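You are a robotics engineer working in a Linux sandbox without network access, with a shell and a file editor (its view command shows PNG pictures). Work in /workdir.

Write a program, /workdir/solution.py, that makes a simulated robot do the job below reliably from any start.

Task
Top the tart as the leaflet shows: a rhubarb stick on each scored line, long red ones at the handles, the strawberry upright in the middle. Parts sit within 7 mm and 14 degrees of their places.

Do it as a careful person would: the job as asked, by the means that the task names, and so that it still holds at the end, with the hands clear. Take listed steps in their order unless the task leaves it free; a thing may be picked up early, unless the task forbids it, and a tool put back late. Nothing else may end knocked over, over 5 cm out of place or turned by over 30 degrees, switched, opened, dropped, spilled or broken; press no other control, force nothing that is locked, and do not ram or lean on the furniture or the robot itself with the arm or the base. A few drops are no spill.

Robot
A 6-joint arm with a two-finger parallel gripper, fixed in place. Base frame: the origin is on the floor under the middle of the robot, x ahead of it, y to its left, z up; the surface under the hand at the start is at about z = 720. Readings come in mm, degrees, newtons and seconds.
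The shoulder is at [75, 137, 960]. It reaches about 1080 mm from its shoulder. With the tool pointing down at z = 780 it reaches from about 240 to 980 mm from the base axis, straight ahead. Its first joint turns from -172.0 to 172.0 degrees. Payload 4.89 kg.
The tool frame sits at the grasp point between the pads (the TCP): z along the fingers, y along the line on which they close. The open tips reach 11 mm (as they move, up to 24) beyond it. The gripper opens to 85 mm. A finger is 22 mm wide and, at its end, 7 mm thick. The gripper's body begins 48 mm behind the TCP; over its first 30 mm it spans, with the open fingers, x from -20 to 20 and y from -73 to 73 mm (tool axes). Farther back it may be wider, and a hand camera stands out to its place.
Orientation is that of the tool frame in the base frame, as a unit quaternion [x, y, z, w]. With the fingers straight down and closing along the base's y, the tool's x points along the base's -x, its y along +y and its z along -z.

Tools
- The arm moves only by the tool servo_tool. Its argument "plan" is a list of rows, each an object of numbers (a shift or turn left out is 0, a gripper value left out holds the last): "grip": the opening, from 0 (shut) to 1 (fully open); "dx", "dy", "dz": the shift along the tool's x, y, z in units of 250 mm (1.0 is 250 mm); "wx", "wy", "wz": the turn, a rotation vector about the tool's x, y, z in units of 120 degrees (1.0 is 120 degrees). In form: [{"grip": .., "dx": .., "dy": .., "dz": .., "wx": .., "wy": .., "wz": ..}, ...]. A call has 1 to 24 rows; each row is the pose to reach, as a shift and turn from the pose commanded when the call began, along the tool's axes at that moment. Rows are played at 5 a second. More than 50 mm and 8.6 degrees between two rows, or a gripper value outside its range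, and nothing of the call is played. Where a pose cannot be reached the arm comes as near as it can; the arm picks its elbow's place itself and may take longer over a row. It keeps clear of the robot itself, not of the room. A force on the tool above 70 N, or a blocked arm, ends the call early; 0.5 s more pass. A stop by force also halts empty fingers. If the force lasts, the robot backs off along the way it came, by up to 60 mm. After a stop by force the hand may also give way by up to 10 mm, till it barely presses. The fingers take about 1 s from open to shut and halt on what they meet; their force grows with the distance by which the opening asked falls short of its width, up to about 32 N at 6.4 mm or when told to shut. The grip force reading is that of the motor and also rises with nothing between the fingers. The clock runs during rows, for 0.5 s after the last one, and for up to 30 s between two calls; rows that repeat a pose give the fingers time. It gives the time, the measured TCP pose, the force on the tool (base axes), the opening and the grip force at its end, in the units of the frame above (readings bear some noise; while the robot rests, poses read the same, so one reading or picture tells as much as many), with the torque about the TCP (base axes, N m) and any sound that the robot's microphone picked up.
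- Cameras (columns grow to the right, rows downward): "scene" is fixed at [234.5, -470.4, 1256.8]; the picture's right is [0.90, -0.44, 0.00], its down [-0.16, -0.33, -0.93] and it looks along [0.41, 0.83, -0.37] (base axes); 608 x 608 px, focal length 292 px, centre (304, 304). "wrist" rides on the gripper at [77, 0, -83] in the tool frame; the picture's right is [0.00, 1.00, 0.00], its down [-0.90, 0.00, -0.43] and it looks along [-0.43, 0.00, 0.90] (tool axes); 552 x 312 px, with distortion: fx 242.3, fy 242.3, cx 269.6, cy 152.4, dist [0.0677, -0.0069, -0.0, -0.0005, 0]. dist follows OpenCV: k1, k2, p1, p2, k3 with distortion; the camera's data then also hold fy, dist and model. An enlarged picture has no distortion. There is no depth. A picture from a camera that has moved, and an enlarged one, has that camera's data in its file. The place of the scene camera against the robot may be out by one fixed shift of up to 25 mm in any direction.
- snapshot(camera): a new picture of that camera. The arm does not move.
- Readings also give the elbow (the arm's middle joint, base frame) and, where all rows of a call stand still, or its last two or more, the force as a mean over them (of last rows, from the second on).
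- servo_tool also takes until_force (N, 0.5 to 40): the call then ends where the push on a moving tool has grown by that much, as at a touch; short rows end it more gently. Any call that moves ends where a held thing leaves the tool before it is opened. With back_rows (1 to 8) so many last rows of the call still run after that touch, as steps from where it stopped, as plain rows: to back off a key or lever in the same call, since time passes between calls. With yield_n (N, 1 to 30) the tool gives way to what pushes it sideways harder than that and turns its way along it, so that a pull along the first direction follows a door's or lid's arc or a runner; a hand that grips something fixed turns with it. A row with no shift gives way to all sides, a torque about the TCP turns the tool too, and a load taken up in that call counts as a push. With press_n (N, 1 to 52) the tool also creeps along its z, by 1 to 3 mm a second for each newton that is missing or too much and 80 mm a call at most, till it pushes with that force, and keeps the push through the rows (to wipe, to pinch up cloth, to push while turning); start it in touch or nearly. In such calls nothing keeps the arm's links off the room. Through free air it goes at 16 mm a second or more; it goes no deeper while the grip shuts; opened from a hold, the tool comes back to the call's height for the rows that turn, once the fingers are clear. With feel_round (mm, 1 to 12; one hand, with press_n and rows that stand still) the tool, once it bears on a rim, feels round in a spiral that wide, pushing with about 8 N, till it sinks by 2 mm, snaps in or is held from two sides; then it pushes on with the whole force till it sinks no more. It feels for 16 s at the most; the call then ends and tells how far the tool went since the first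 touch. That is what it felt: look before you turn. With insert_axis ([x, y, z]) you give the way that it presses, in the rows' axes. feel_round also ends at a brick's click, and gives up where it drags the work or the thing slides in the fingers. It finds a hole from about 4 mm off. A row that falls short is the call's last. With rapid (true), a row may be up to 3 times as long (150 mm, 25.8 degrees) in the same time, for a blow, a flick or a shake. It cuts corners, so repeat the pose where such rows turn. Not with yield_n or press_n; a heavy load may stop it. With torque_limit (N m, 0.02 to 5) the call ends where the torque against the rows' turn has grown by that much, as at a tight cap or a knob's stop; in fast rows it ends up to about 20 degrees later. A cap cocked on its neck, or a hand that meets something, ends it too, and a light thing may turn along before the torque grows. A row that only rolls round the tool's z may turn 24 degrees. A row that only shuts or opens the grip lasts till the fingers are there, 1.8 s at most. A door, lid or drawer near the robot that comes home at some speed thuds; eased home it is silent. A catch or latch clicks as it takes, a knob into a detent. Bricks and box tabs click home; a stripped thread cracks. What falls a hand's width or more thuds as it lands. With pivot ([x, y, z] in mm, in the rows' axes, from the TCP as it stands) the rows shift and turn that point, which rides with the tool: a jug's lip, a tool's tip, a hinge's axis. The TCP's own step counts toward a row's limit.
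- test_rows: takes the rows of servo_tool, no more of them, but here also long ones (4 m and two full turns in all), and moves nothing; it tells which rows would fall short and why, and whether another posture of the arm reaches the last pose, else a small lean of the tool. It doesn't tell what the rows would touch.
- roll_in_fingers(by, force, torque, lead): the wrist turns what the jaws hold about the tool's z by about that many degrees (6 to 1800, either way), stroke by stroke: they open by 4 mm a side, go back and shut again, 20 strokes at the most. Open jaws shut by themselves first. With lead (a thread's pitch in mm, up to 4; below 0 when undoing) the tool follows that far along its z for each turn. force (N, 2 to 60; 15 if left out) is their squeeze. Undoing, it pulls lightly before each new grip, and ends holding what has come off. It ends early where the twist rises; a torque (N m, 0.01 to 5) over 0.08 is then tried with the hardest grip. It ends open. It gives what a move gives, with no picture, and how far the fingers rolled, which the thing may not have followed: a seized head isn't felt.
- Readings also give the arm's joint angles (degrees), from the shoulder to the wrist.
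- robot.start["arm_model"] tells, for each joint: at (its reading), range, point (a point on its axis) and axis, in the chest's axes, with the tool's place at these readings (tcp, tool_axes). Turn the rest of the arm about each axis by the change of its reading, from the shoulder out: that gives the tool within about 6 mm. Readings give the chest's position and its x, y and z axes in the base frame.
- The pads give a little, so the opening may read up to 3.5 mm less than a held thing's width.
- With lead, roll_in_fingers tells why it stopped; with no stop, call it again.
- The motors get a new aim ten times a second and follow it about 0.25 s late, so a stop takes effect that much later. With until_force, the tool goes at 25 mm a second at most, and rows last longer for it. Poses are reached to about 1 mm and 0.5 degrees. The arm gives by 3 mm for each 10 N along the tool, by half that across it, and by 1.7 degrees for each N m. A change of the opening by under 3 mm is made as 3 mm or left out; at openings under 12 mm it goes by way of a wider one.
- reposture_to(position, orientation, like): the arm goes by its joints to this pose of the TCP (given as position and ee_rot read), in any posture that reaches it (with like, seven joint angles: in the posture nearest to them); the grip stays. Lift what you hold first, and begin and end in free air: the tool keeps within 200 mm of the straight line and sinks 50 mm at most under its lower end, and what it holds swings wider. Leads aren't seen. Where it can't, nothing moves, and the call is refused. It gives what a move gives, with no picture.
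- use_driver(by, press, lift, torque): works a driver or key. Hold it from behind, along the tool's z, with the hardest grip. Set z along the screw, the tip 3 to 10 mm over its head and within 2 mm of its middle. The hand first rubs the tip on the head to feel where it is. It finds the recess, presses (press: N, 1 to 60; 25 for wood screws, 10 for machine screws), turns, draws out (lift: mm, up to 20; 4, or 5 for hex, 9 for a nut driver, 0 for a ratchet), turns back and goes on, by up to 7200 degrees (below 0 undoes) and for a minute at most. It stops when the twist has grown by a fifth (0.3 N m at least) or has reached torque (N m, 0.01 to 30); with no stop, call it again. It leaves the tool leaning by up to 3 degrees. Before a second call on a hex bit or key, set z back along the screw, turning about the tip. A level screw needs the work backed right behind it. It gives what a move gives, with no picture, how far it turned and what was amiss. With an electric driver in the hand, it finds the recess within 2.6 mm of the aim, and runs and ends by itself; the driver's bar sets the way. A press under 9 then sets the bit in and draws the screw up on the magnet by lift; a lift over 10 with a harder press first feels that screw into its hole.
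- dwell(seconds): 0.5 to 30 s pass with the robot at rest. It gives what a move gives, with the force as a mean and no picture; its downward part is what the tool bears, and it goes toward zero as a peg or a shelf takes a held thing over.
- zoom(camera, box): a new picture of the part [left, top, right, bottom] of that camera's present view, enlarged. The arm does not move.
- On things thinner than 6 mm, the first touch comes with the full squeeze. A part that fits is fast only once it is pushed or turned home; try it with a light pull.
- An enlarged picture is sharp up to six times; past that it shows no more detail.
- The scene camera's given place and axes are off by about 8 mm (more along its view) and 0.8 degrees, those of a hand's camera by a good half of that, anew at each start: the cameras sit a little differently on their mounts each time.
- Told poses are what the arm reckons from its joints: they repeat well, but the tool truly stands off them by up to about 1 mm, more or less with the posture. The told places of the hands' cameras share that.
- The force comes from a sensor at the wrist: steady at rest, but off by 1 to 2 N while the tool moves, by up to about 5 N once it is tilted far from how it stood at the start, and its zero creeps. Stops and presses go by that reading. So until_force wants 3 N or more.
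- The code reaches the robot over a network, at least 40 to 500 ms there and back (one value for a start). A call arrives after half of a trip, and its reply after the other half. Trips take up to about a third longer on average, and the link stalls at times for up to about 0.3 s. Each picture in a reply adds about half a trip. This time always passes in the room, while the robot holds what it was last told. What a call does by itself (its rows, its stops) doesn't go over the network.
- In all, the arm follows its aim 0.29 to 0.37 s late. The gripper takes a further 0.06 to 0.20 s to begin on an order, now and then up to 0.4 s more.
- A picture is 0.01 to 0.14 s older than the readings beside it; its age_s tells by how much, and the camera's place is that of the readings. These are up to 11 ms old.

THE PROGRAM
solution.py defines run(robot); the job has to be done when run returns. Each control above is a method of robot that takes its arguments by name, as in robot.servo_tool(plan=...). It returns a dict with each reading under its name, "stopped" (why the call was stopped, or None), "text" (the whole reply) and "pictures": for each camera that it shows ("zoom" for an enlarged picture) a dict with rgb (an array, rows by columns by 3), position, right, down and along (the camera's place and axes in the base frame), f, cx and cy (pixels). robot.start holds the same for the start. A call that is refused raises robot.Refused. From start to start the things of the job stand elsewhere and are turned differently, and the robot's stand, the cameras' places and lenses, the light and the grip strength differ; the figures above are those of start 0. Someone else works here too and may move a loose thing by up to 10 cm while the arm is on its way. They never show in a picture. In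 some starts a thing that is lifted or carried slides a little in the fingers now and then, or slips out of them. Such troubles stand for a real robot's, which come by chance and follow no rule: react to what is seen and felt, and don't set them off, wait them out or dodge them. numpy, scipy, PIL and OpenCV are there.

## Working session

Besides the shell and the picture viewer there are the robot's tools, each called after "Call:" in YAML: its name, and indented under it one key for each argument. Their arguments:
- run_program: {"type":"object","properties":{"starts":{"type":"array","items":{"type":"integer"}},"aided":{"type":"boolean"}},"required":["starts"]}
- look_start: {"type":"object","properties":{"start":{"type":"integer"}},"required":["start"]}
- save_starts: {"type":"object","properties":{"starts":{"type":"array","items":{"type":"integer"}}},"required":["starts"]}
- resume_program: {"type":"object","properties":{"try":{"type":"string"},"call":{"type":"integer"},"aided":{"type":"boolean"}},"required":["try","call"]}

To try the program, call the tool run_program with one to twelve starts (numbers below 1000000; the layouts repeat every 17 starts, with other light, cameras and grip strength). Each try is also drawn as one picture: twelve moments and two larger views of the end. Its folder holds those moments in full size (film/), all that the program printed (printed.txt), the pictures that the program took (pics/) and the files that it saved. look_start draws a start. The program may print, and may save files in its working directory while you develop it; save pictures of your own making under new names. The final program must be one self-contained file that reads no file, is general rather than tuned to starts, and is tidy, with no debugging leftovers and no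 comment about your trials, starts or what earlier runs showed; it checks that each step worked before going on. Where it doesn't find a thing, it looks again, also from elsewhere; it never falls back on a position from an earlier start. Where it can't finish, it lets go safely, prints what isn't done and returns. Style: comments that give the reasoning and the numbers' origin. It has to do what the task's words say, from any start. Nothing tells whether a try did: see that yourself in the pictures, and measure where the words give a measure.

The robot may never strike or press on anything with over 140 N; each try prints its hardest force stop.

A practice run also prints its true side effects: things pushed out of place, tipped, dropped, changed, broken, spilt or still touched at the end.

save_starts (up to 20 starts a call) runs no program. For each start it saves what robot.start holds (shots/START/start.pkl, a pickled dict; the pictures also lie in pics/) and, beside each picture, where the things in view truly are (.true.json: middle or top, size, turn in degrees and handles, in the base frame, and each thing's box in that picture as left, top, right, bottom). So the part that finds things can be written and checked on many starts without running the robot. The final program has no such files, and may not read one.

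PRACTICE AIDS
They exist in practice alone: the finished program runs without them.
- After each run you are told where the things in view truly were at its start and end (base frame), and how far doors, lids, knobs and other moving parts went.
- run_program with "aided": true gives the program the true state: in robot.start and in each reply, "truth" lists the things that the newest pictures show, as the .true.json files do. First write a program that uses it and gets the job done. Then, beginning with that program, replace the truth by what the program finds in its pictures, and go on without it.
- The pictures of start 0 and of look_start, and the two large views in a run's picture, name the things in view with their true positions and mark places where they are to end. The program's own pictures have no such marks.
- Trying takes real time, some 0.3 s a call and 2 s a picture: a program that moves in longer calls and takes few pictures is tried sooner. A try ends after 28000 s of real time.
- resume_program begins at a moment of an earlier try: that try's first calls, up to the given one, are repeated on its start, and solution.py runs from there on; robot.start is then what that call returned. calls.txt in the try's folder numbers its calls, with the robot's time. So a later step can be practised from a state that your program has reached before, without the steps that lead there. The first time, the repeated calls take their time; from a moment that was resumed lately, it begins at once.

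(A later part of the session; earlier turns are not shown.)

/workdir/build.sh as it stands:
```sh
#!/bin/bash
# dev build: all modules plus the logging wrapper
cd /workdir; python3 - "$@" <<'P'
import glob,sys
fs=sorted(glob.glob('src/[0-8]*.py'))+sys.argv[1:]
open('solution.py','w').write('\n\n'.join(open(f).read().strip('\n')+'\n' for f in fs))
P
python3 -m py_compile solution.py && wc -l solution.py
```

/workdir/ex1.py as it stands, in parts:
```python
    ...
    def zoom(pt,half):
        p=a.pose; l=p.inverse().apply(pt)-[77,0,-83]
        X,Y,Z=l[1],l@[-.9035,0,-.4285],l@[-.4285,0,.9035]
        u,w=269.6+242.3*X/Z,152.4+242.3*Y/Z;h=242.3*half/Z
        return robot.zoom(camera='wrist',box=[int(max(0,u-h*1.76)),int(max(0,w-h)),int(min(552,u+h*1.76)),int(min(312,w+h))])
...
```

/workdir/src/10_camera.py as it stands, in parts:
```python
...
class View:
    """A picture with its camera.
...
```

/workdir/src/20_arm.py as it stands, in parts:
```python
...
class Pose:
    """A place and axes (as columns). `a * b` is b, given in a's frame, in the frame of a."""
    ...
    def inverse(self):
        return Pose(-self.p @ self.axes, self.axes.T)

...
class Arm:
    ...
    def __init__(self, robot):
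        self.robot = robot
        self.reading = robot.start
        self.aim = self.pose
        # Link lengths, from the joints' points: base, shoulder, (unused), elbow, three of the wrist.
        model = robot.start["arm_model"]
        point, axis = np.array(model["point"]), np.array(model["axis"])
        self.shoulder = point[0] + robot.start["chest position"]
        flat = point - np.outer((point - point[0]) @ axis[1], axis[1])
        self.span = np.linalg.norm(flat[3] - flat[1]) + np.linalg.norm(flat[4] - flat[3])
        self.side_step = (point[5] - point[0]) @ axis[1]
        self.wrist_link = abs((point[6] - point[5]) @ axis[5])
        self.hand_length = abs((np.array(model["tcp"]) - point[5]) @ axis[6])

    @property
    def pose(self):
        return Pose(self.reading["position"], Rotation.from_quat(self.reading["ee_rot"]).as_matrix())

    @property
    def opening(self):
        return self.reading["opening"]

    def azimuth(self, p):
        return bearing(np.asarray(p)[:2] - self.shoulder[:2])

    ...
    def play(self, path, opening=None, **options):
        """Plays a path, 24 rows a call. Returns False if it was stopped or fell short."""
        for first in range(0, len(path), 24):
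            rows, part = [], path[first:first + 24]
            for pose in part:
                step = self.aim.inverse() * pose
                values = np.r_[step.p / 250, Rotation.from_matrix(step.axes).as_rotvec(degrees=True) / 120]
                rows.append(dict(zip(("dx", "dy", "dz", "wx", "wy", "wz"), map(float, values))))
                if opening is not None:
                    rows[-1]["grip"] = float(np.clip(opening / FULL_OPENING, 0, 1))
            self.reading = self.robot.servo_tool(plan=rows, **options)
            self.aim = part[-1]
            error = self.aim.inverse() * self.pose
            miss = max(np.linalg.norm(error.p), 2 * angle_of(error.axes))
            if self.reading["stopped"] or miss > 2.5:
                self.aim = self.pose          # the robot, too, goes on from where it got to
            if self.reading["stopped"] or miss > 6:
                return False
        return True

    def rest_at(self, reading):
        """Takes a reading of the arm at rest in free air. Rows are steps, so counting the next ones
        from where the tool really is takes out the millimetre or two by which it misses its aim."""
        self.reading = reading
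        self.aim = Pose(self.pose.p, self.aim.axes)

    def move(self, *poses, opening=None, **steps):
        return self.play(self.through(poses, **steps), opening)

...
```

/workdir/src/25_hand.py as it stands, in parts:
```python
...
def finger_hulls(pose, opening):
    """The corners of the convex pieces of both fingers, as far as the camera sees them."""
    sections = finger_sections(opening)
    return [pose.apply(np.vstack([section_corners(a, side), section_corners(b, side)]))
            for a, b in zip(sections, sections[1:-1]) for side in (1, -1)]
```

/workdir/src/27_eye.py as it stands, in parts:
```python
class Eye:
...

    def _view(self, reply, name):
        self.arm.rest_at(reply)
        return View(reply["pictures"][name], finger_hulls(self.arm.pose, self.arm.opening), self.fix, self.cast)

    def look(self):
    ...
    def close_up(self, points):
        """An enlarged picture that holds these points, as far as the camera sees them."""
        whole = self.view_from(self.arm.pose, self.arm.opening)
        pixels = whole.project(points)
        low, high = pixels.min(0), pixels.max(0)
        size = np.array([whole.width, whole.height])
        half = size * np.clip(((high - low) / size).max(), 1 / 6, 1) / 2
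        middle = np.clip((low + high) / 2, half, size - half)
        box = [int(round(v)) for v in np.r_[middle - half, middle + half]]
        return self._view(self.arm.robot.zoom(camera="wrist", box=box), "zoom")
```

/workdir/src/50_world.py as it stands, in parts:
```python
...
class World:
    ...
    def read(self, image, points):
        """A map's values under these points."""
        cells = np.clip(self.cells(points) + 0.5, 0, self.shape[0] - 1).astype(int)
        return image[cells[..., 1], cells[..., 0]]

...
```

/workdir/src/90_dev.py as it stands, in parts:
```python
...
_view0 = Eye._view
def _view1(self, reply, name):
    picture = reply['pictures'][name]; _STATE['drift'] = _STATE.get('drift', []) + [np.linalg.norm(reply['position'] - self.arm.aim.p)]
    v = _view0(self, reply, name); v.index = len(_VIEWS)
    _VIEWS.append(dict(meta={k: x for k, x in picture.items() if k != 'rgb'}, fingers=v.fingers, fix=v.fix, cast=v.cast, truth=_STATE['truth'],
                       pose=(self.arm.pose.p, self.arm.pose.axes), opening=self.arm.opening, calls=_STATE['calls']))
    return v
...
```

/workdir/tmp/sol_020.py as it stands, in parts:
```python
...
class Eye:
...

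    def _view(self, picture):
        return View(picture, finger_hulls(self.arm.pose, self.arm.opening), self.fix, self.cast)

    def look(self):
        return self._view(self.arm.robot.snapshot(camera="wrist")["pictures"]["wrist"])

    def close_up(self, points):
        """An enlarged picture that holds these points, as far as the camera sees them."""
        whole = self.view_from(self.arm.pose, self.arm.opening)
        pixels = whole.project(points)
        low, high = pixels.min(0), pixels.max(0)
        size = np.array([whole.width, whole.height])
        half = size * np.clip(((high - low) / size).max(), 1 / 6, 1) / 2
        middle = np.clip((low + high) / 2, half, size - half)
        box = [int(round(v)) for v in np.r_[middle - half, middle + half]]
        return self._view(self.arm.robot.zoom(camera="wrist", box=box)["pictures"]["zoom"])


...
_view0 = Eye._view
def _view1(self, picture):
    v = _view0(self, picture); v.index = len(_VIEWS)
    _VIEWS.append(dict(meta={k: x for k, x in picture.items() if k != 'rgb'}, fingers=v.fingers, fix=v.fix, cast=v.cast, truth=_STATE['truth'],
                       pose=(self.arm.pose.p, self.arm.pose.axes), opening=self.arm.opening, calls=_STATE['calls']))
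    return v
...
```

Call:
run_program:
  starts: [41,48,50,28,30,44]
  aided: true

```text
start 41: the program crashed; ended at 5 s after 3 calls; force stops 0; side effects: none; picture: runs/027_start41/film.png
truly, at the start (base frame, mm): long red rhubarb stick middle [487.0, 623.0, 736.0], turned 140.0 degrees; long green rhubarb stick middle [220.0, 561.0, 736.0], turned 113.0 degrees; long red rhubarb stick middle [616.0, 162.0, 736.0], turned 53.0 degrees; long green rhubarb stick middle [411.0, 635.0, 736.0], turned 36.0 degrees; long red rhubarb stick middle [371.0, 698.0, 736.0], turned 147.0 degrees; long green rhubarb stick middle [764.0, 149.0, 736.0], turned 43.0 degrees; long red rhubarb stick middle [740.0, 207.0, 736.0], turned -155.0 degrees; long green rhubarb stick middle [311.0, 663.0, 736.0], turned 24.0 degrees; long red rhubarb stick middle [721.0, 109.0, 736.0], turned -72.0 degrees; long green rhubarb stick middle [656.0, 122.0, 736.0], turned 42.0 degrees; long red rhubarb stick middle [435.0, 512.0, 732.0], turned 39.0 degrees; long green rhubarb stick middle [815.0, 266.0, 736.0], turned 86.0 degrees; short pink rhubarb stick middle [352.0, 462.0, 736.0], turned 144.0 degrees; short pink rhubarb stick middle [643.0, 239.0, 736.0], turned 147.0 degrees; short pink rhubarb stick middle [716.0, 284.0, 736.0], turned -121.0 degrees; short pink rhubarb stick middle [955.0, 325.0, 728.0], turned 120.0 degrees
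truly, at the end (base frame, mm): long red rhubarb stick middle [487.0, 623.0, 736.0], turned 140.0 degrees; long green rhubarb stick middle [220.0, 561.0, 736.0], turned 113.0 degrees; long red rhubarb stick middle [616.0, 162.0, 736.0], turned 53.0 degrees; long green rhubarb stick middle [411.0, 635.0, 736.0], turned 36.0 degrees; long red rhubarb stick middle [371.0, 698.0, 736.0], turned 147.0 degrees; long green rhubarb stick middle [764.0, 149.0, 736.0], turned 43.0 degrees; long red rhubarb stick middle [740.0, 207.0, 736.0], turned -155.0 degrees; long green rhubarb stick middle [311.0, 663.0, 736.0], turned 24.0 degrees; long red rhubarb stick middle [721.0, 109.0, 736.0], turned -72.0 degrees; long green rhubarb stick middle [656.0, 122.0, 736.0], turned 42.0 degrees; long red rhubarb stick middle [435.0, 512.0, 732.0], turned 39.0 degrees; long green rhubarb stick middle [815.0, 266.0, 736.0], turned 86.0 degrees; short pink rhubarb stick middle [352.0, 462.0, 736.0], turned 144.0 degrees; short pink rhubarb stick middle [643.0, 239.0, 736.0], turned 147.0 degrees; short pink rhubarb stick middle [716.0, 284.0, 736.0], turned -121.0 degrees; short pink rhubarb stick middle [955.0, 325.0, 728.0], turned 120.0 degrees
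Traceback (most recent call last):
  File "solution.py", line 1824, in run
    try: _run0(_Spy(robot))
         ~~~~~^^^^^^^^^^^^^
  File "solution.py", line 1773, in run
    job.run()
    ~~~~~~~^^
  File "solution.py", line 1756, in run
    self.find_tart()
    ~~~~~~~~~~~~~~^^
  File "solution.py", line 1414, in find_tart
    view = eye.look()
  File "solution.py", line 369, in look
    return self._view(self.arm.robot.snapshot(camera="wrist"), "wrist")
           ~~~~~~~~~~^^^^^^^^^^^^^^^^^^^^^^^^^^^^^^^^^^^^^^^^^^^^^^^^^^
  File "solution.py", line 1815, in _view1
    picture = reply['pictures'][name]; _STATE['drift'] = _STATE.get('drift', []) + [np.linalg.norm(reply['position'] - self.arm.aim.p)]
                                                                                                   ~~~~~^^^^^^^^^^^^
KeyError: 'position'

clock 5.0 calls 3 views 0 cpu 0
Traceback (most recent call last):
  File "solution.py", line 1827, in run
    pickle.dump(_VIEWS, open('views.pkl', 'wb')); print('clock', _STATE['clock'], 'calls', _STATE['calls'], 'views', len(_VIEWS), 'cpu', round(time.process_time() - t)); log('drift', np.percentile(_STATE['drift'], [50, 90, 100]))
                                                                                                                                                                                                     ~~~~~~^^^^^^^^^
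KeyError: 'drift'

start 48: the program crashed; ended at 5 s after 3 calls; force stops 0; side effects: none; picture: runs/027_start48/film.png
truly, at the start (base frame, mm): long red rhubarb stick middle [321.0, 640.0, 736.0], turned 86.0 degrees; long green rhubarb stick middle [76.0, 570.0, 736.0], turned -129.0 degrees; long red rhubarb stick middle [315.0, 353.0, 728.0], turned 57.0 degrees; long green rhubarb stick middle [302.0, 708.0, 736.0], turned -83.0 degrees; long red rhubarb stick middle [250.0, 771.0, 736.0], turned 151.0 degrees; long green rhubarb stick middle [643.0, 239.0, 736.0], turned 54.0 degrees; long red rhubarb stick middle [605.0, 257.0, 736.0], turned -135.0 degrees; long green rhubarb stick middle [150.0, 732.0, 734.0], turned -2.0 degrees; long red rhubarb stick middle [519.0, 110.0, 735.0], turned 12.0 degrees; long green rhubarb stick middle [515.0, 192.0, 736.0], turned 42.0 degrees; long red rhubarb stick middle [243.0, 598.0, 736.0], turned 52.0 degrees; long green rhubarb stick middle [649.0, 327.0, 736.0], turned 44.0 degrees; short pink rhubarb stick middle [235.0, 531.0, 734.0], turned -45.0 degrees; short pink rhubarb stick middle [528.0, 334.0, 736.0], turned 75.0 degrees; short pink rhubarb stick middle [570.0, 378.0, 736.0], turned -135.0 degrees; short pink rhubarb stick middle [689.0, 287.0, 736.0], turned 43.0 degrees
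truly, at the end (base frame, mm): long red rhubarb stick middle [321.0, 640.0, 736.0], turned 86.0 degrees; long green rhubarb stick middle [76.0, 570.0, 736.0], turned -129.0 degrees; long red rhubarb stick middle [315.0, 353.0, 728.0], turned 57.0 degrees; long green rhubarb stick middle [302.0, 708.0, 736.0], turned -83.0 degrees; long red rhubarb stick middle [250.0, 771.0, 736.0], turned 151.0 degrees; long green rhubarb stick middle [643.0, 239.0, 736.0], turned 54.0 degrees; long red rhubarb stick middle [605.0, 257.0, 736.0], turned -135.0 degrees; long green rhubarb stick middle [150.0, 732.0, 734.0], turned -2.0 degrees; long green rhubarb stick middle [515.0, 192.0, 736.0], turned 42.0 degrees; long red rhubarb stick middle [243.0, 598.0, 736.0], turned 52.0 degrees; long green rhubarb stick middle [649.0, 327.0, 736.0], turned 44.0 degrees; short pink rhubarb stick middle [235.0, 531.0, 734.0], turned -45.0 degrees; short pink rhubarb stick middle [528.0, 334.0, 736.0], turned 75.0 degrees; short pink rhubarb stick middle [570.0, 378.0, 736.0], turned -135.0 degrees; short pink rhubarb stick middle [689.0, 287.0, 736.0], turned 43.0 degrees; short pink rhubarb stick middle [167.0, 638.0, 736.0], turned 117.0 degrees
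Traceback (most recent call last):
  File "solution.py", line 1824, in run
    try: _run0(_Spy(robot))
         ~~~~~^^^^^^^^^^^^^
  File "solution.py", line 1773, in run
    job.run()
    ~~~~~~~^^
  File "solution.py", line 1756, in run
    self.find_tart()
    ~~~~~~~~~~~~~~^^
  File "solution.py", line 1414, in find_tart
    view = eye.look()
  File "solution.py", line 369, in look
    return self._view(self.arm.robot.snapshot(camera="wrist"), "wrist")
           ~~~~~~~~~~^^^^^^^^^^^^^^^^^^^^^^^^^^^^^^^^^^^^^^^^^^^^^^^^^^
  File "solution.py", line 1815, in _view1
    picture = reply['pictures'][name]; _STATE['drift'] = _STATE.get('drift', []) + [np.linalg.norm(reply['position'] - self.arm.aim.p)]
                                                                                                   ~~~~~^^^^^^^^^^^^
KeyError: 'position'

clock 4.9 calls 3 views 0 cpu 0
Traceback (most recent call last):
  File "solution.py", line 1827, in run
    pickle.dump(_VIEWS, open('views.pkl', 'wb')); print('clock', _STATE['clock'], 'calls', _STATE['calls'], 'views', len(_VIEWS), 'cpu', round(time.process_time() - t)); log('drift', np.percentile(_STATE['drift'], [50, 90, 100]))
                                                                                                                                                                                                     ~~~~~~^^^^^^^^^
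KeyError: 'drift'

start 50: the program crashed; ended at 5 s after 3 calls; force stops 0; side effects: none; picture: runs/027_start50/film.png
truly, at the start (base frame, mm): long red rhubarb stick middle [425.0, 669.0, 736.0], turned -120.0 degrees; long green rhubarb stick middle [123.0, 597.0, 733.0], turned 23.0 degrees; long red rhubarb stick middle [540.0, 215.0, 736.0], turned 85.0 degrees; long green rhubarb stick middle [397.0, 753.0, 736.0], turned -88.0 degrees; long red rhubarb stick middle [314.0, 794.0, 736.0], turned 179.0 degrees; long green rhubarb stick middle [711.0, 267.0, 736.0], turned -49.0 degrees; long red rhubarb stick middle [632.0, 264.0, 736.0], turned 15.0 degrees; long green rhubarb stick middle [271.0, 710.0, 736.0], turned 11.0 degrees; long red rhubarb stick middle [632.0, 162.0, 736.0], turned 55.0 degrees; long green rhubarb stick middle [591.0, 200.0, 736.0], turned 44.0 degrees; long red rhubarb stick middle [300.0, 589.0, 736.0], turned -49.0 degrees; long green rhubarb stick middle [743.0, 377.0, 736.0], turned -175.0 degrees; short pink rhubarb stick middle [256.0, 502.0, 736.0], turned -166.0 degrees; short pink rhubarb stick middle [683.0, 344.0, 736.0], turned 9.0 degrees; short pink rhubarb stick middle [670.0, 417.0, 736.0], turned 49.0 degrees; short pink rhubarb stick middle [761.0, 301.0, 736.0], turned 45.0 degrees
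truly, at the end (base frame, mm): long red rhubarb stick middle [425.0, 669.0, 736.0], turned -120.0 degrees; long green rhubarb stick middle [123.0, 597.0, 733.0], turned 23.0 degrees; long red rhubarb stick middle [540.0, 215.0, 736.0], turned 85.0 degrees; long green rhubarb stick middle [397.0, 753.0, 736.0], turned -88.0 degrees; long red rhubarb stick middle [314.0, 794.0, 736.0], turned 179.0 degrees; long green rhubarb stick middle [711.0, 267.0, 736.0], turned -49.0 degrees; long red rhubarb stick middle [632.0, 264.0, 736.0], turned 15.0 degrees; long green rhubarb stick middle [271.0, 710.0, 736.0], turned 11.0 degrees; long red rhubarb stick middle [632.0, 162.0, 736.0], turned 55.0 degrees; long green rhubarb stick middle [591.0, 200.0, 736.0], turned 44.0 degrees; long red rhubarb stick middle [300.0, 589.0, 736.0], turned -49.0 degrees; long green rhubarb stick middle [743.0, 377.0, 736.0], turned -175.0 degrees; short pink rhubarb stick middle [256.0, 502.0, 736.0], turned -166.0 degrees; short pink rhubarb stick middle [683.0, 344.0, 736.0], turned 9.0 degrees; short pink rhubarb stick middle [670.0, 417.0, 736.0], turned 49.0 degrees; short pink rhubarb stick middle [761.0, 301.0, 736.0], turned 45.0 degrees
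Traceback (most recent call last):
  File "solution.py", line 1824, in run
    try: _run0(_Spy(robot))
         ~~~~~^^^^^^^^^^^^^
  File "solution.py", line 1773, in run
    job.run()
    ~~~~~~~^^
  File "solution.py", line 1756, in run
    self.find_tart()
    ~~~~~~~~~~~~~~^^
  File "solution.py", line 1414, in find_tart
    view = eye.look()
  File "solution.py", line 369, in look
    return self._view(self.arm.robot.snapshot(camera="wrist"), "wrist")
           ~~~~~~~~~~^^^^^^^^^^^^^^^^^^^^^^^^^^^^^^^^^^^^^^^^^^^^^^^^^^
  File "solution.py", line 1815, in _view1
    picture = reply['pictures'][name]; _STATE['drift'] = _STATE.get('drift', []) + [np.linalg.norm(reply['position'] - self.arm.aim.p)]
                                                                                                   ~~~~~^^^^^^^^^^^^
KeyError: 'position'

clock 4.8 calls 3 views 0 cpu 0
Traceback (most recent call last):
  File "solution.py", line 1827, in run
    pickle.dump(_VIEWS, open('views.pkl', 'wb')); print('clock', _STATE['clock'], 'calls', _STATE['calls'], 'views', len(_VIEWS), 'cpu', round(time.process_time() - t)); log('drift', np.percentile(_STATE['drift'], [50, 90, 100]))
                                                                                                                                                                                                     ~~~~~~^^^^^^^^^
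KeyError: 'drift'

start 28: the program crashed; ended at 6 s after 3 calls; force stops 0; side effects: none; picture: runs/027_start28/film.png
truly, at the start (base frame, mm): long red rhubarb stick middle [383.0, 676.0, 736.0], turned 57.0 degrees; long green rhubarb stick middle [140.0, 571.0, 736.0], turned 14.0 degrees; long red rhubarb stick middle [448.0, 302.0, 728.0], turned 115.0 degrees; long green rhubarb stick middle [342.0, 732.0, 736.0], turned -1.0 degrees; long red rhubarb stick middle [269.0, 754.0, 736.0], turned 25.0 degrees; long green rhubarb stick middle [693.0, 219.0, 736.0], turned 43.0 degrees; long red rhubarb stick middle [652.0, 260.0, 736.0], turned 40.0 degrees; long green rhubarb stick middle [155.0, 654.0, 733.0], turned -153.0 degrees; long red rhubarb stick middle [643.0, 175.0, 736.0], turned 38.0 degrees; long green rhubarb stick middle [585.0, 192.0, 736.0], turned 42.0 degrees; long red rhubarb stick middle [337.0, 628.0, 736.0], turned -117.0 degrees; long green rhubarb stick middle [750.0, 388.0, 735.0], turned 100.0 degrees; short pink rhubarb stick middle [218.0, 447.0, 728.0], turned 132.0 degrees; short pink rhubarb stick middle [596.0, 285.0, 736.0], turned 10.0 degrees; short pink rhubarb stick middle [663.0, 335.0, 736.0], turned 130.0 degrees; short pink rhubarb stick middle [282.0, 664.0, 736.0], turned -174.0 degrees
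truly, at the end (base frame, mm): long red rhubarb stick middle [383.0, 676.0, 736.0], turned 57.0 degrees; long green rhubarb stick middle [140.0, 571.0, 736.0], turned 14.0 degrees; long red rhubarb stick middle [448.0, 302.0, 728.0], turned 115.0 degrees; long green rhubarb stick middle [342.0, 732.0, 736.0], turned -1.0 degrees; long red rhubarb stick middle [269.0, 754.0, 736.0], turned 25.0 degrees; long green rhubarb stick middle [693.0, 219.0, 736.0], turned 43.0 degrees; long red rhubarb stick middle [652.0, 260.0, 736.0], turned 40.0 degrees; long green rhubarb stick middle [155.0, 654.0, 733.0], turned -153.0 degrees; long red rhubarb stick middle [643.0, 175.0, 736.0], turned 38.0 degrees; long green rhubarb stick middle [585.0, 192.0, 736.0], turned 42.0 degrees; long red rhubarb stick middle [337.0, 628.0, 736.0], turned -117.0 degrees; long green rhubarb stick middle [750.0, 388.0, 735.0], turned 100.0 degrees; short pink rhubarb stick middle [218.0, 447.0, 728.0], turned 132.0 degrees; short pink rhubarb stick middle [596.0, 285.0, 736.0], turned 10.0 degrees; short pink rhubarb stick middle [663.0, 335.0, 736.0], turned 130.0 degrees; short pink rhubarb stick middle [783.0, 310.0, 736.0], turned 123.0 degrees
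Traceback (most recent call last):
  File "solution.py", line 1824, in run
    try: _run0(_Spy(robot))
         ~~~~~^^^^^^^^^^^^^
  File "solution.py", line 1773, in run
    job.run()
    ~~~~~~~^^
  File "solution.py", line 1756, in run
    self.find_tart()
    ~~~~~~~~~~~~~~^^
  File "solution.py", line 1414, in find_tart
    view = eye.look()
  File "solution.py", line 369, in look
    return self._view(self.arm.robot.snapshot(camera="wrist"), "wrist")
           ~~~~~~~~~~^^^^^^^^^^^^^^^^^^^^^^^^^^^^^^^^^^^^^^^^^^^^^^^^^^
  File "solution.py", line 1815, in _view1
    picture = reply['pictures'][name]; _STATE['drift'] = _STATE.get('drift', []) + [np.linalg.norm(reply['position'] - self.arm.aim.p)]
                                                                                                   ~~~~~^^^^^^^^^^^^
KeyError: 'position'

clock 5.8 calls 3 views 0 cpu 0
Traceback (most recent call last):
  File "solution.py", line 1827, in run
    pickle.dump(_VIEWS, open('views.pkl', 'wb')); print('clock', _STATE['clock'], 'calls', _STATE['calls'], 'views', len(_VIEWS), 'cpu', round(time.process_time() - t)); log('drift', np.percentile(_STATE['drift'], [50, 90, 100]))
                                                                                                                                                                                                     ~~~~~~^^^^^^^^^
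KeyError: 'drift'

start 30: the program crashed; ended at 6 s after 3 calls; force stops 0; side effects: none; picture: runs/027_start30/film.png
truly, at the start (base frame, mm): long green rhubarb stick middle [120.0, 776.0, 734.0], turned -110.0 degrees; long red rhubarb stick middle [469.0, 344.0, 736.0], turned -18.0 degrees; long green rhubarb stick middle [316.0, 825.0, 736.0], turned 35.0 degrees; long red rhubarb stick middle [347.0, 910.0, 732.0], turned 16.0 degrees; long green rhubarb stick middle [689.0, 343.0, 736.0], turned -50.0 degrees; long red rhubarb stick middle [656.0, 406.0, 736.0], turned -166.0 degrees; long green rhubarb stick middle [147.0, 839.0, 727.0], turned -135.0 degrees; long red rhubarb stick middle [590.0, 258.0, 736.0], turned 53.0 degrees; long green rhubarb stick middle [544.0, 319.0, 736.0], turned 54.0 degrees; long red rhubarb stick middle [286.0, 718.0, 736.0], turned 51.0 degrees; long green rhubarb stick middle [730.0, 487.0, 733.0], turned -17.0 degrees; short pink rhubarb stick middle [312.0, 650.0, 728.0], turned -124.0 degrees; short pink rhubarb stick middle [576.0, 395.0, 736.0], turned -167.0 degrees; short pink rhubarb stick middle [679.0, 530.0, 735.0], turned -11.0 degrees; short pink rhubarb stick middle [741.0, 417.0, 736.0], turned 134.0 degrees; short pink rhubarb stick middle [255.0, 777.0, 736.0], turned -113.0 degrees
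truly, at the end (base frame, mm): long red rhubarb stick middle [386.0, 812.0, 736.0], turned 50.0 degrees; long green rhubarb stick middle [120.0, 776.0, 734.0], turned -110.0 degrees; long red rhubarb stick middle [469.0, 344.0, 736.0], turned -18.0 degrees; long green rhubarb stick middle [316.0, 825.0, 736.0], turned 35.0 degrees; long red rhubarb stick middle [347.0, 910.0, 732.0], turned 16.0 degrees; long green rhubarb stick middle [689.0, 343.0, 736.0], turned -50.0 degrees; long red rhubarb stick middle [656.0, 406.0, 736.0], turned -166.0 degrees; long green rhubarb stick middle [147.0, 839.0, 727.0], turned -135.0 degrees; long red rhubarb stick middle [590.0, 258.0, 736.0], turned 53.0 degrees; long green rhubarb stick middle [544.0, 319.0, 736.0], turned 54.0 degrees; long red rhubarb stick middle [286.0, 718.0, 736.0], turned 51.0 degrees; long green rhubarb stick middle [730.0, 487.0, 733.0], turned -17.0 degrees; short pink rhubarb stick middle [312.0, 650.0, 728.0], turned -124.0 degrees; short pink rhubarb stick middle [576.0, 395.0, 736.0], turned -167.0 degrees; short pink rhubarb stick middle [679.0, 530.0, 735.0], turned -11.0 degrees; short pink rhubarb stick middle [741.0, 417.0, 736.0], turned 134.0 degrees
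Traceback (most recent call last):
  File "solution.py", line 1824, in run
    try: _run0(_Spy(robot))
         ~~~~~^^^^^^^^^^^^^
  File "solution.py", line 1773, in run
    job.run()
    ~~~~~~~^^
  File "solution.py", line 1756, in run
    self.find_tart()
    ~~~~~~~~~~~~~~^^
  File "solution.py", line 1414, in find_tart
    view = eye.look()
  File "solution.py", line 369, in look
    return self._view(self.arm.robot.snapshot(camera="wrist"), "wrist")
           ~~~~~~~~~~^^^^^^^^^^^^^^^^^^^^^^^^^^^^^^^^^^^^^^^^^^^^^^^^^^
  File "solution.py", line 1815, in _view1
    picture = reply['pictures'][name]; _STATE['drift'] = _STATE.get('drift', []) + [np.linalg.norm(reply['position'] - self.arm.aim.p)]
                                                                                                   ~~~~~^^^^^^^^^^^^
KeyError: 'position'

clock 5.7 calls 3 views 0 cpu 0
Traceback (most recent call last):
  File "solution.py", line 1827, in run
    pickle.dump(_VIEWS, open('views.pkl', 'wb')); print('clock', _STATE['clock'], 'calls', _STATE['calls'], 'views', len(_VIEWS), 'cpu', round(time.process_time() - t)); log('drift', np.percentile(_STATE['drift'], [50, 90, 100]))
                                                                                                                                                                                                     ~~~~~~^^^^^^^^^
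KeyError: 'drift'

start 44: the program crashed; ended at 5 s after 3 calls; force stops 0; side effects: none; picture: runs/027_start44/film.png
truly, at the start (base frame, mm): long red rhubarb stick middle [600.0, 711.0, 728.0], turned 141.0 degrees; long green rhubarb stick middle [195.0, 578.0, 728.0], turned 127.0 degrees; long red rhubarb stick middle [558.0, 227.0, 728.0], turned 20.0 degrees; long green rhubarb stick middle [458.0, 766.0, 736.0], turned 30.0 degrees; long green rhubarb stick middle [810.0, 272.0, 736.0], turned 42.0 degrees; long red rhubarb stick middle [733.0, 318.0, 736.0], turned 72.0 degrees; long red rhubarb stick middle [741.0, 206.0, 736.0], turned 52.0 degrees; long green rhubarb stick middle [646.0, 225.0, 735.0], turned 16.0 degrees; long red rhubarb stick middle [399.0, 609.0, 736.0], turned 166.0 degrees; long green rhubarb stick middle [825.0, 362.0, 736.0], turned -132.0 degrees; short pink rhubarb stick middle [351.0, 449.0, 728.0], turned 147.0 degrees; short pink rhubarb stick middle [718.0, 431.0, 728.0], turned -126.0 degrees; short pink rhubarb stick middle [785.0, 440.0, 736.0], turned 147.0 degrees; short pink rhubarb stick middle [891.0, 365.0, 736.0], turned -163.0 degrees; short pink rhubarb stick middle [291.0, 558.0, 736.0], turned 179.0 degrees; strawberry middle [372.0, 391.0, 734.0], turned -8.0 degrees
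truly, at the end (base frame, mm): long red rhubarb stick middle [600.0, 711.0, 728.0], turned 141.0 degrees; long green rhubarb stick middle [195.0, 578.0, 728.0], turned 127.0 degrees; long red rhubarb stick middle [558.0, 227.0, 728.0], turned 20.0 degrees; long green rhubarb stick middle [458.0, 766.0, 736.0], turned 30.0 degrees; long red rhubarb stick middle [366.0, 841.0, 728.0], turned 55.0 degrees; long green rhubarb stick middle [810.0, 272.0, 736.0], turned 42.0 degrees; long red rhubarb stick middle [733.0, 318.0, 736.0], turned 72.0 degrees; long green rhubarb stick middle [349.0, 739.0, 736.0], turned -122.0 degrees; long red rhubarb stick middle [741.0, 206.0, 736.0], turned 52.0 degrees; long green rhubarb stick middle [646.0, 225.0, 735.0], turned 16.0 degrees; long red rhubarb stick middle [399.0, 609.0, 736.0], turned 166.0 degrees; long green rhubarb stick middle [825.0, 362.0, 736.0], turned -132.0 degrees; short pink rhubarb stick middle [351.0, 449.0, 728.0], turned 147.0 degrees; short pink rhubarb stick middle [718.0, 431.0, 728.0], turned -126.0 degrees; short pink rhubarb stick middle [785.0, 440.0, 736.0], turned 147.0 degrees; short pink rhubarb stick middle [891.0, 365.0, 736.0], turned -163.0 degrees
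Traceback (most recent call last):
  File "solution.py", line 1824, in run
    try: _run0(_Spy(robot))
         ~~~~~^^^^^^^^^^^^^
  File "solution.py", line 1773, in run
    job.run()
    ~~~~~~~^^
  File "solution.py", line 1756, in run
    self.find_tart()
    ~~~~~~~~~~~~~~^^
  File "solution.py", line 1414, in find_tart
    view = eye.look()
  File "solution.py", line 369, in look
    return self._view(self.arm.robot.snapshot(camera="wrist"), "wrist")
           ~~~~~~~~~~^^^^^^^^^^^^^^^^^^^^^^^^^^^^^^^^^^^^^^^^^^^^^^^^^^
  File "solution.py", line 1815, in _view1
    picture = reply['pictures'][name]; _STATE['drift'] = _STATE.get('drift', []) + [np.linalg.norm(reply['position'] - self.arm.aim.p)]
                                                                                                   ~~~~~^^^^^^^^^^^^
KeyError: 'position'

clock 4.4 calls 3 views 0 cpu 0
Traceback (most recent call last):
  File "solution.py", line 1827, in run
    pickle.dump(_VIEWS, open('views.pkl', 'wb')); print('clock', _STATE['clock'], 'calls', _STATE['calls'], 'views', len(_VIEWS), 'cpu', round(time.process_time() - t)); log('drift', np.percentile(_STATE['drift'], [50, 90, 100]))
                                                                                                                                                                                                     ~~~~~~^^^^^^^^^
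KeyError: 'drift'
```

```bash
cd /workdir && python3 - <<'E'
p='src/27_eye.py'; s=open(p).read()
s=s.replace('''    def _view(self, reply, name):
        self.arm.rest_at(reply)
        return View(reply["pictures"][name], finger_hulls(self.arm.pose, self.arm.opening), self.fix, self.cast)
''','''    def _view(self, picture):
        told = View(picture)
        self.arm.rest_at(Pose(told.position, told.axes) * self.mount.inverse())
        return View(picture, finger_hulls(self.arm.pose, self.arm.opening), self.fix, self.cast)
''')
s=s.replace('''self._view(self.arm.robot.snapshot(camera="wrist"), "wrist")''','''self._view(self.arm.robot.snapshot(camera="wrist")["pictures"]["wrist"])''')
s=s.replace('''self._view(self.arm.robot.zoom(camera="wrist", box=box), "zoom")''','''self._view(self.arm.robot.zoom(camera="wrist", box=box)["pictures"]["zoom"])''')
open(p,'w').write(s)
p='src/20_arm.py'; s=open(p).read()
old=s[s.index("    def rest_at"):s.index("    def move(self, *poses")]
s=s.replace(old,'''    def rest_at(self, pose):
        """Notes where the tool has come to rest in free air. Rows are steps, so counting the next
        ones from there takes out the millimetre or two by which it misses its aim."""
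        self.pose, self.aim = pose, Pose(pose.p, self.aim.axes)

''')
s=s.replace('''        self.reading = robot.start
        self.aim = self.pose
''','''        self._note(robot.start)
        self.aim = self.pose
''')
old=s[s.index("    @property\n    def pose(self)"):s.index("    def azimuth")]
s=s.replace(old,'''    def _note(self, reading):
        self.reading, self.opening = reading, reading["opening"]
        self.pose = Pose(reading["position"], Rotation.from_quat(reading["ee_rot"]).as_matrix())

''')
s=s.replace("self.reading = self.robot.servo_tool(plan=rows, **options)","self._note(self.robot.servo_tool(plan=rows, **options))")
open(p,'w').write(s)
p='src/90_dev.py'; s=open(p).read()
old=s[s.index("def _view1"):s.index(" v.index = len(_VIEWS)")]
s=s.replace(old,'''def _view1(self, picture):
    aim = self.arm.aim.p; v = _view0(self, picture); _STATE.setdefault('drift', []).append(np.linalg.norm(aim - self.arm.aim.p));''')
open(p,'w').write(s)
E
grep -n "tool = self.arm.pose" -A4 src/70_job.py; ./build.sh src/90_dev.py
```

```text
317:        tool = self.arm.pose
318-        part.pose = tool * in_hand
319-        view = self.eye.close_up(part.surroundings(14))
320-        score, pose = fit_outline([view], part.kind, part.pose, (5, 0.3, 0.6, 0.2, 0.8, 0.2), tool.axes, ends_only=True)
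321-        seen = tool.inverse() * pose
1827 solution.py
```

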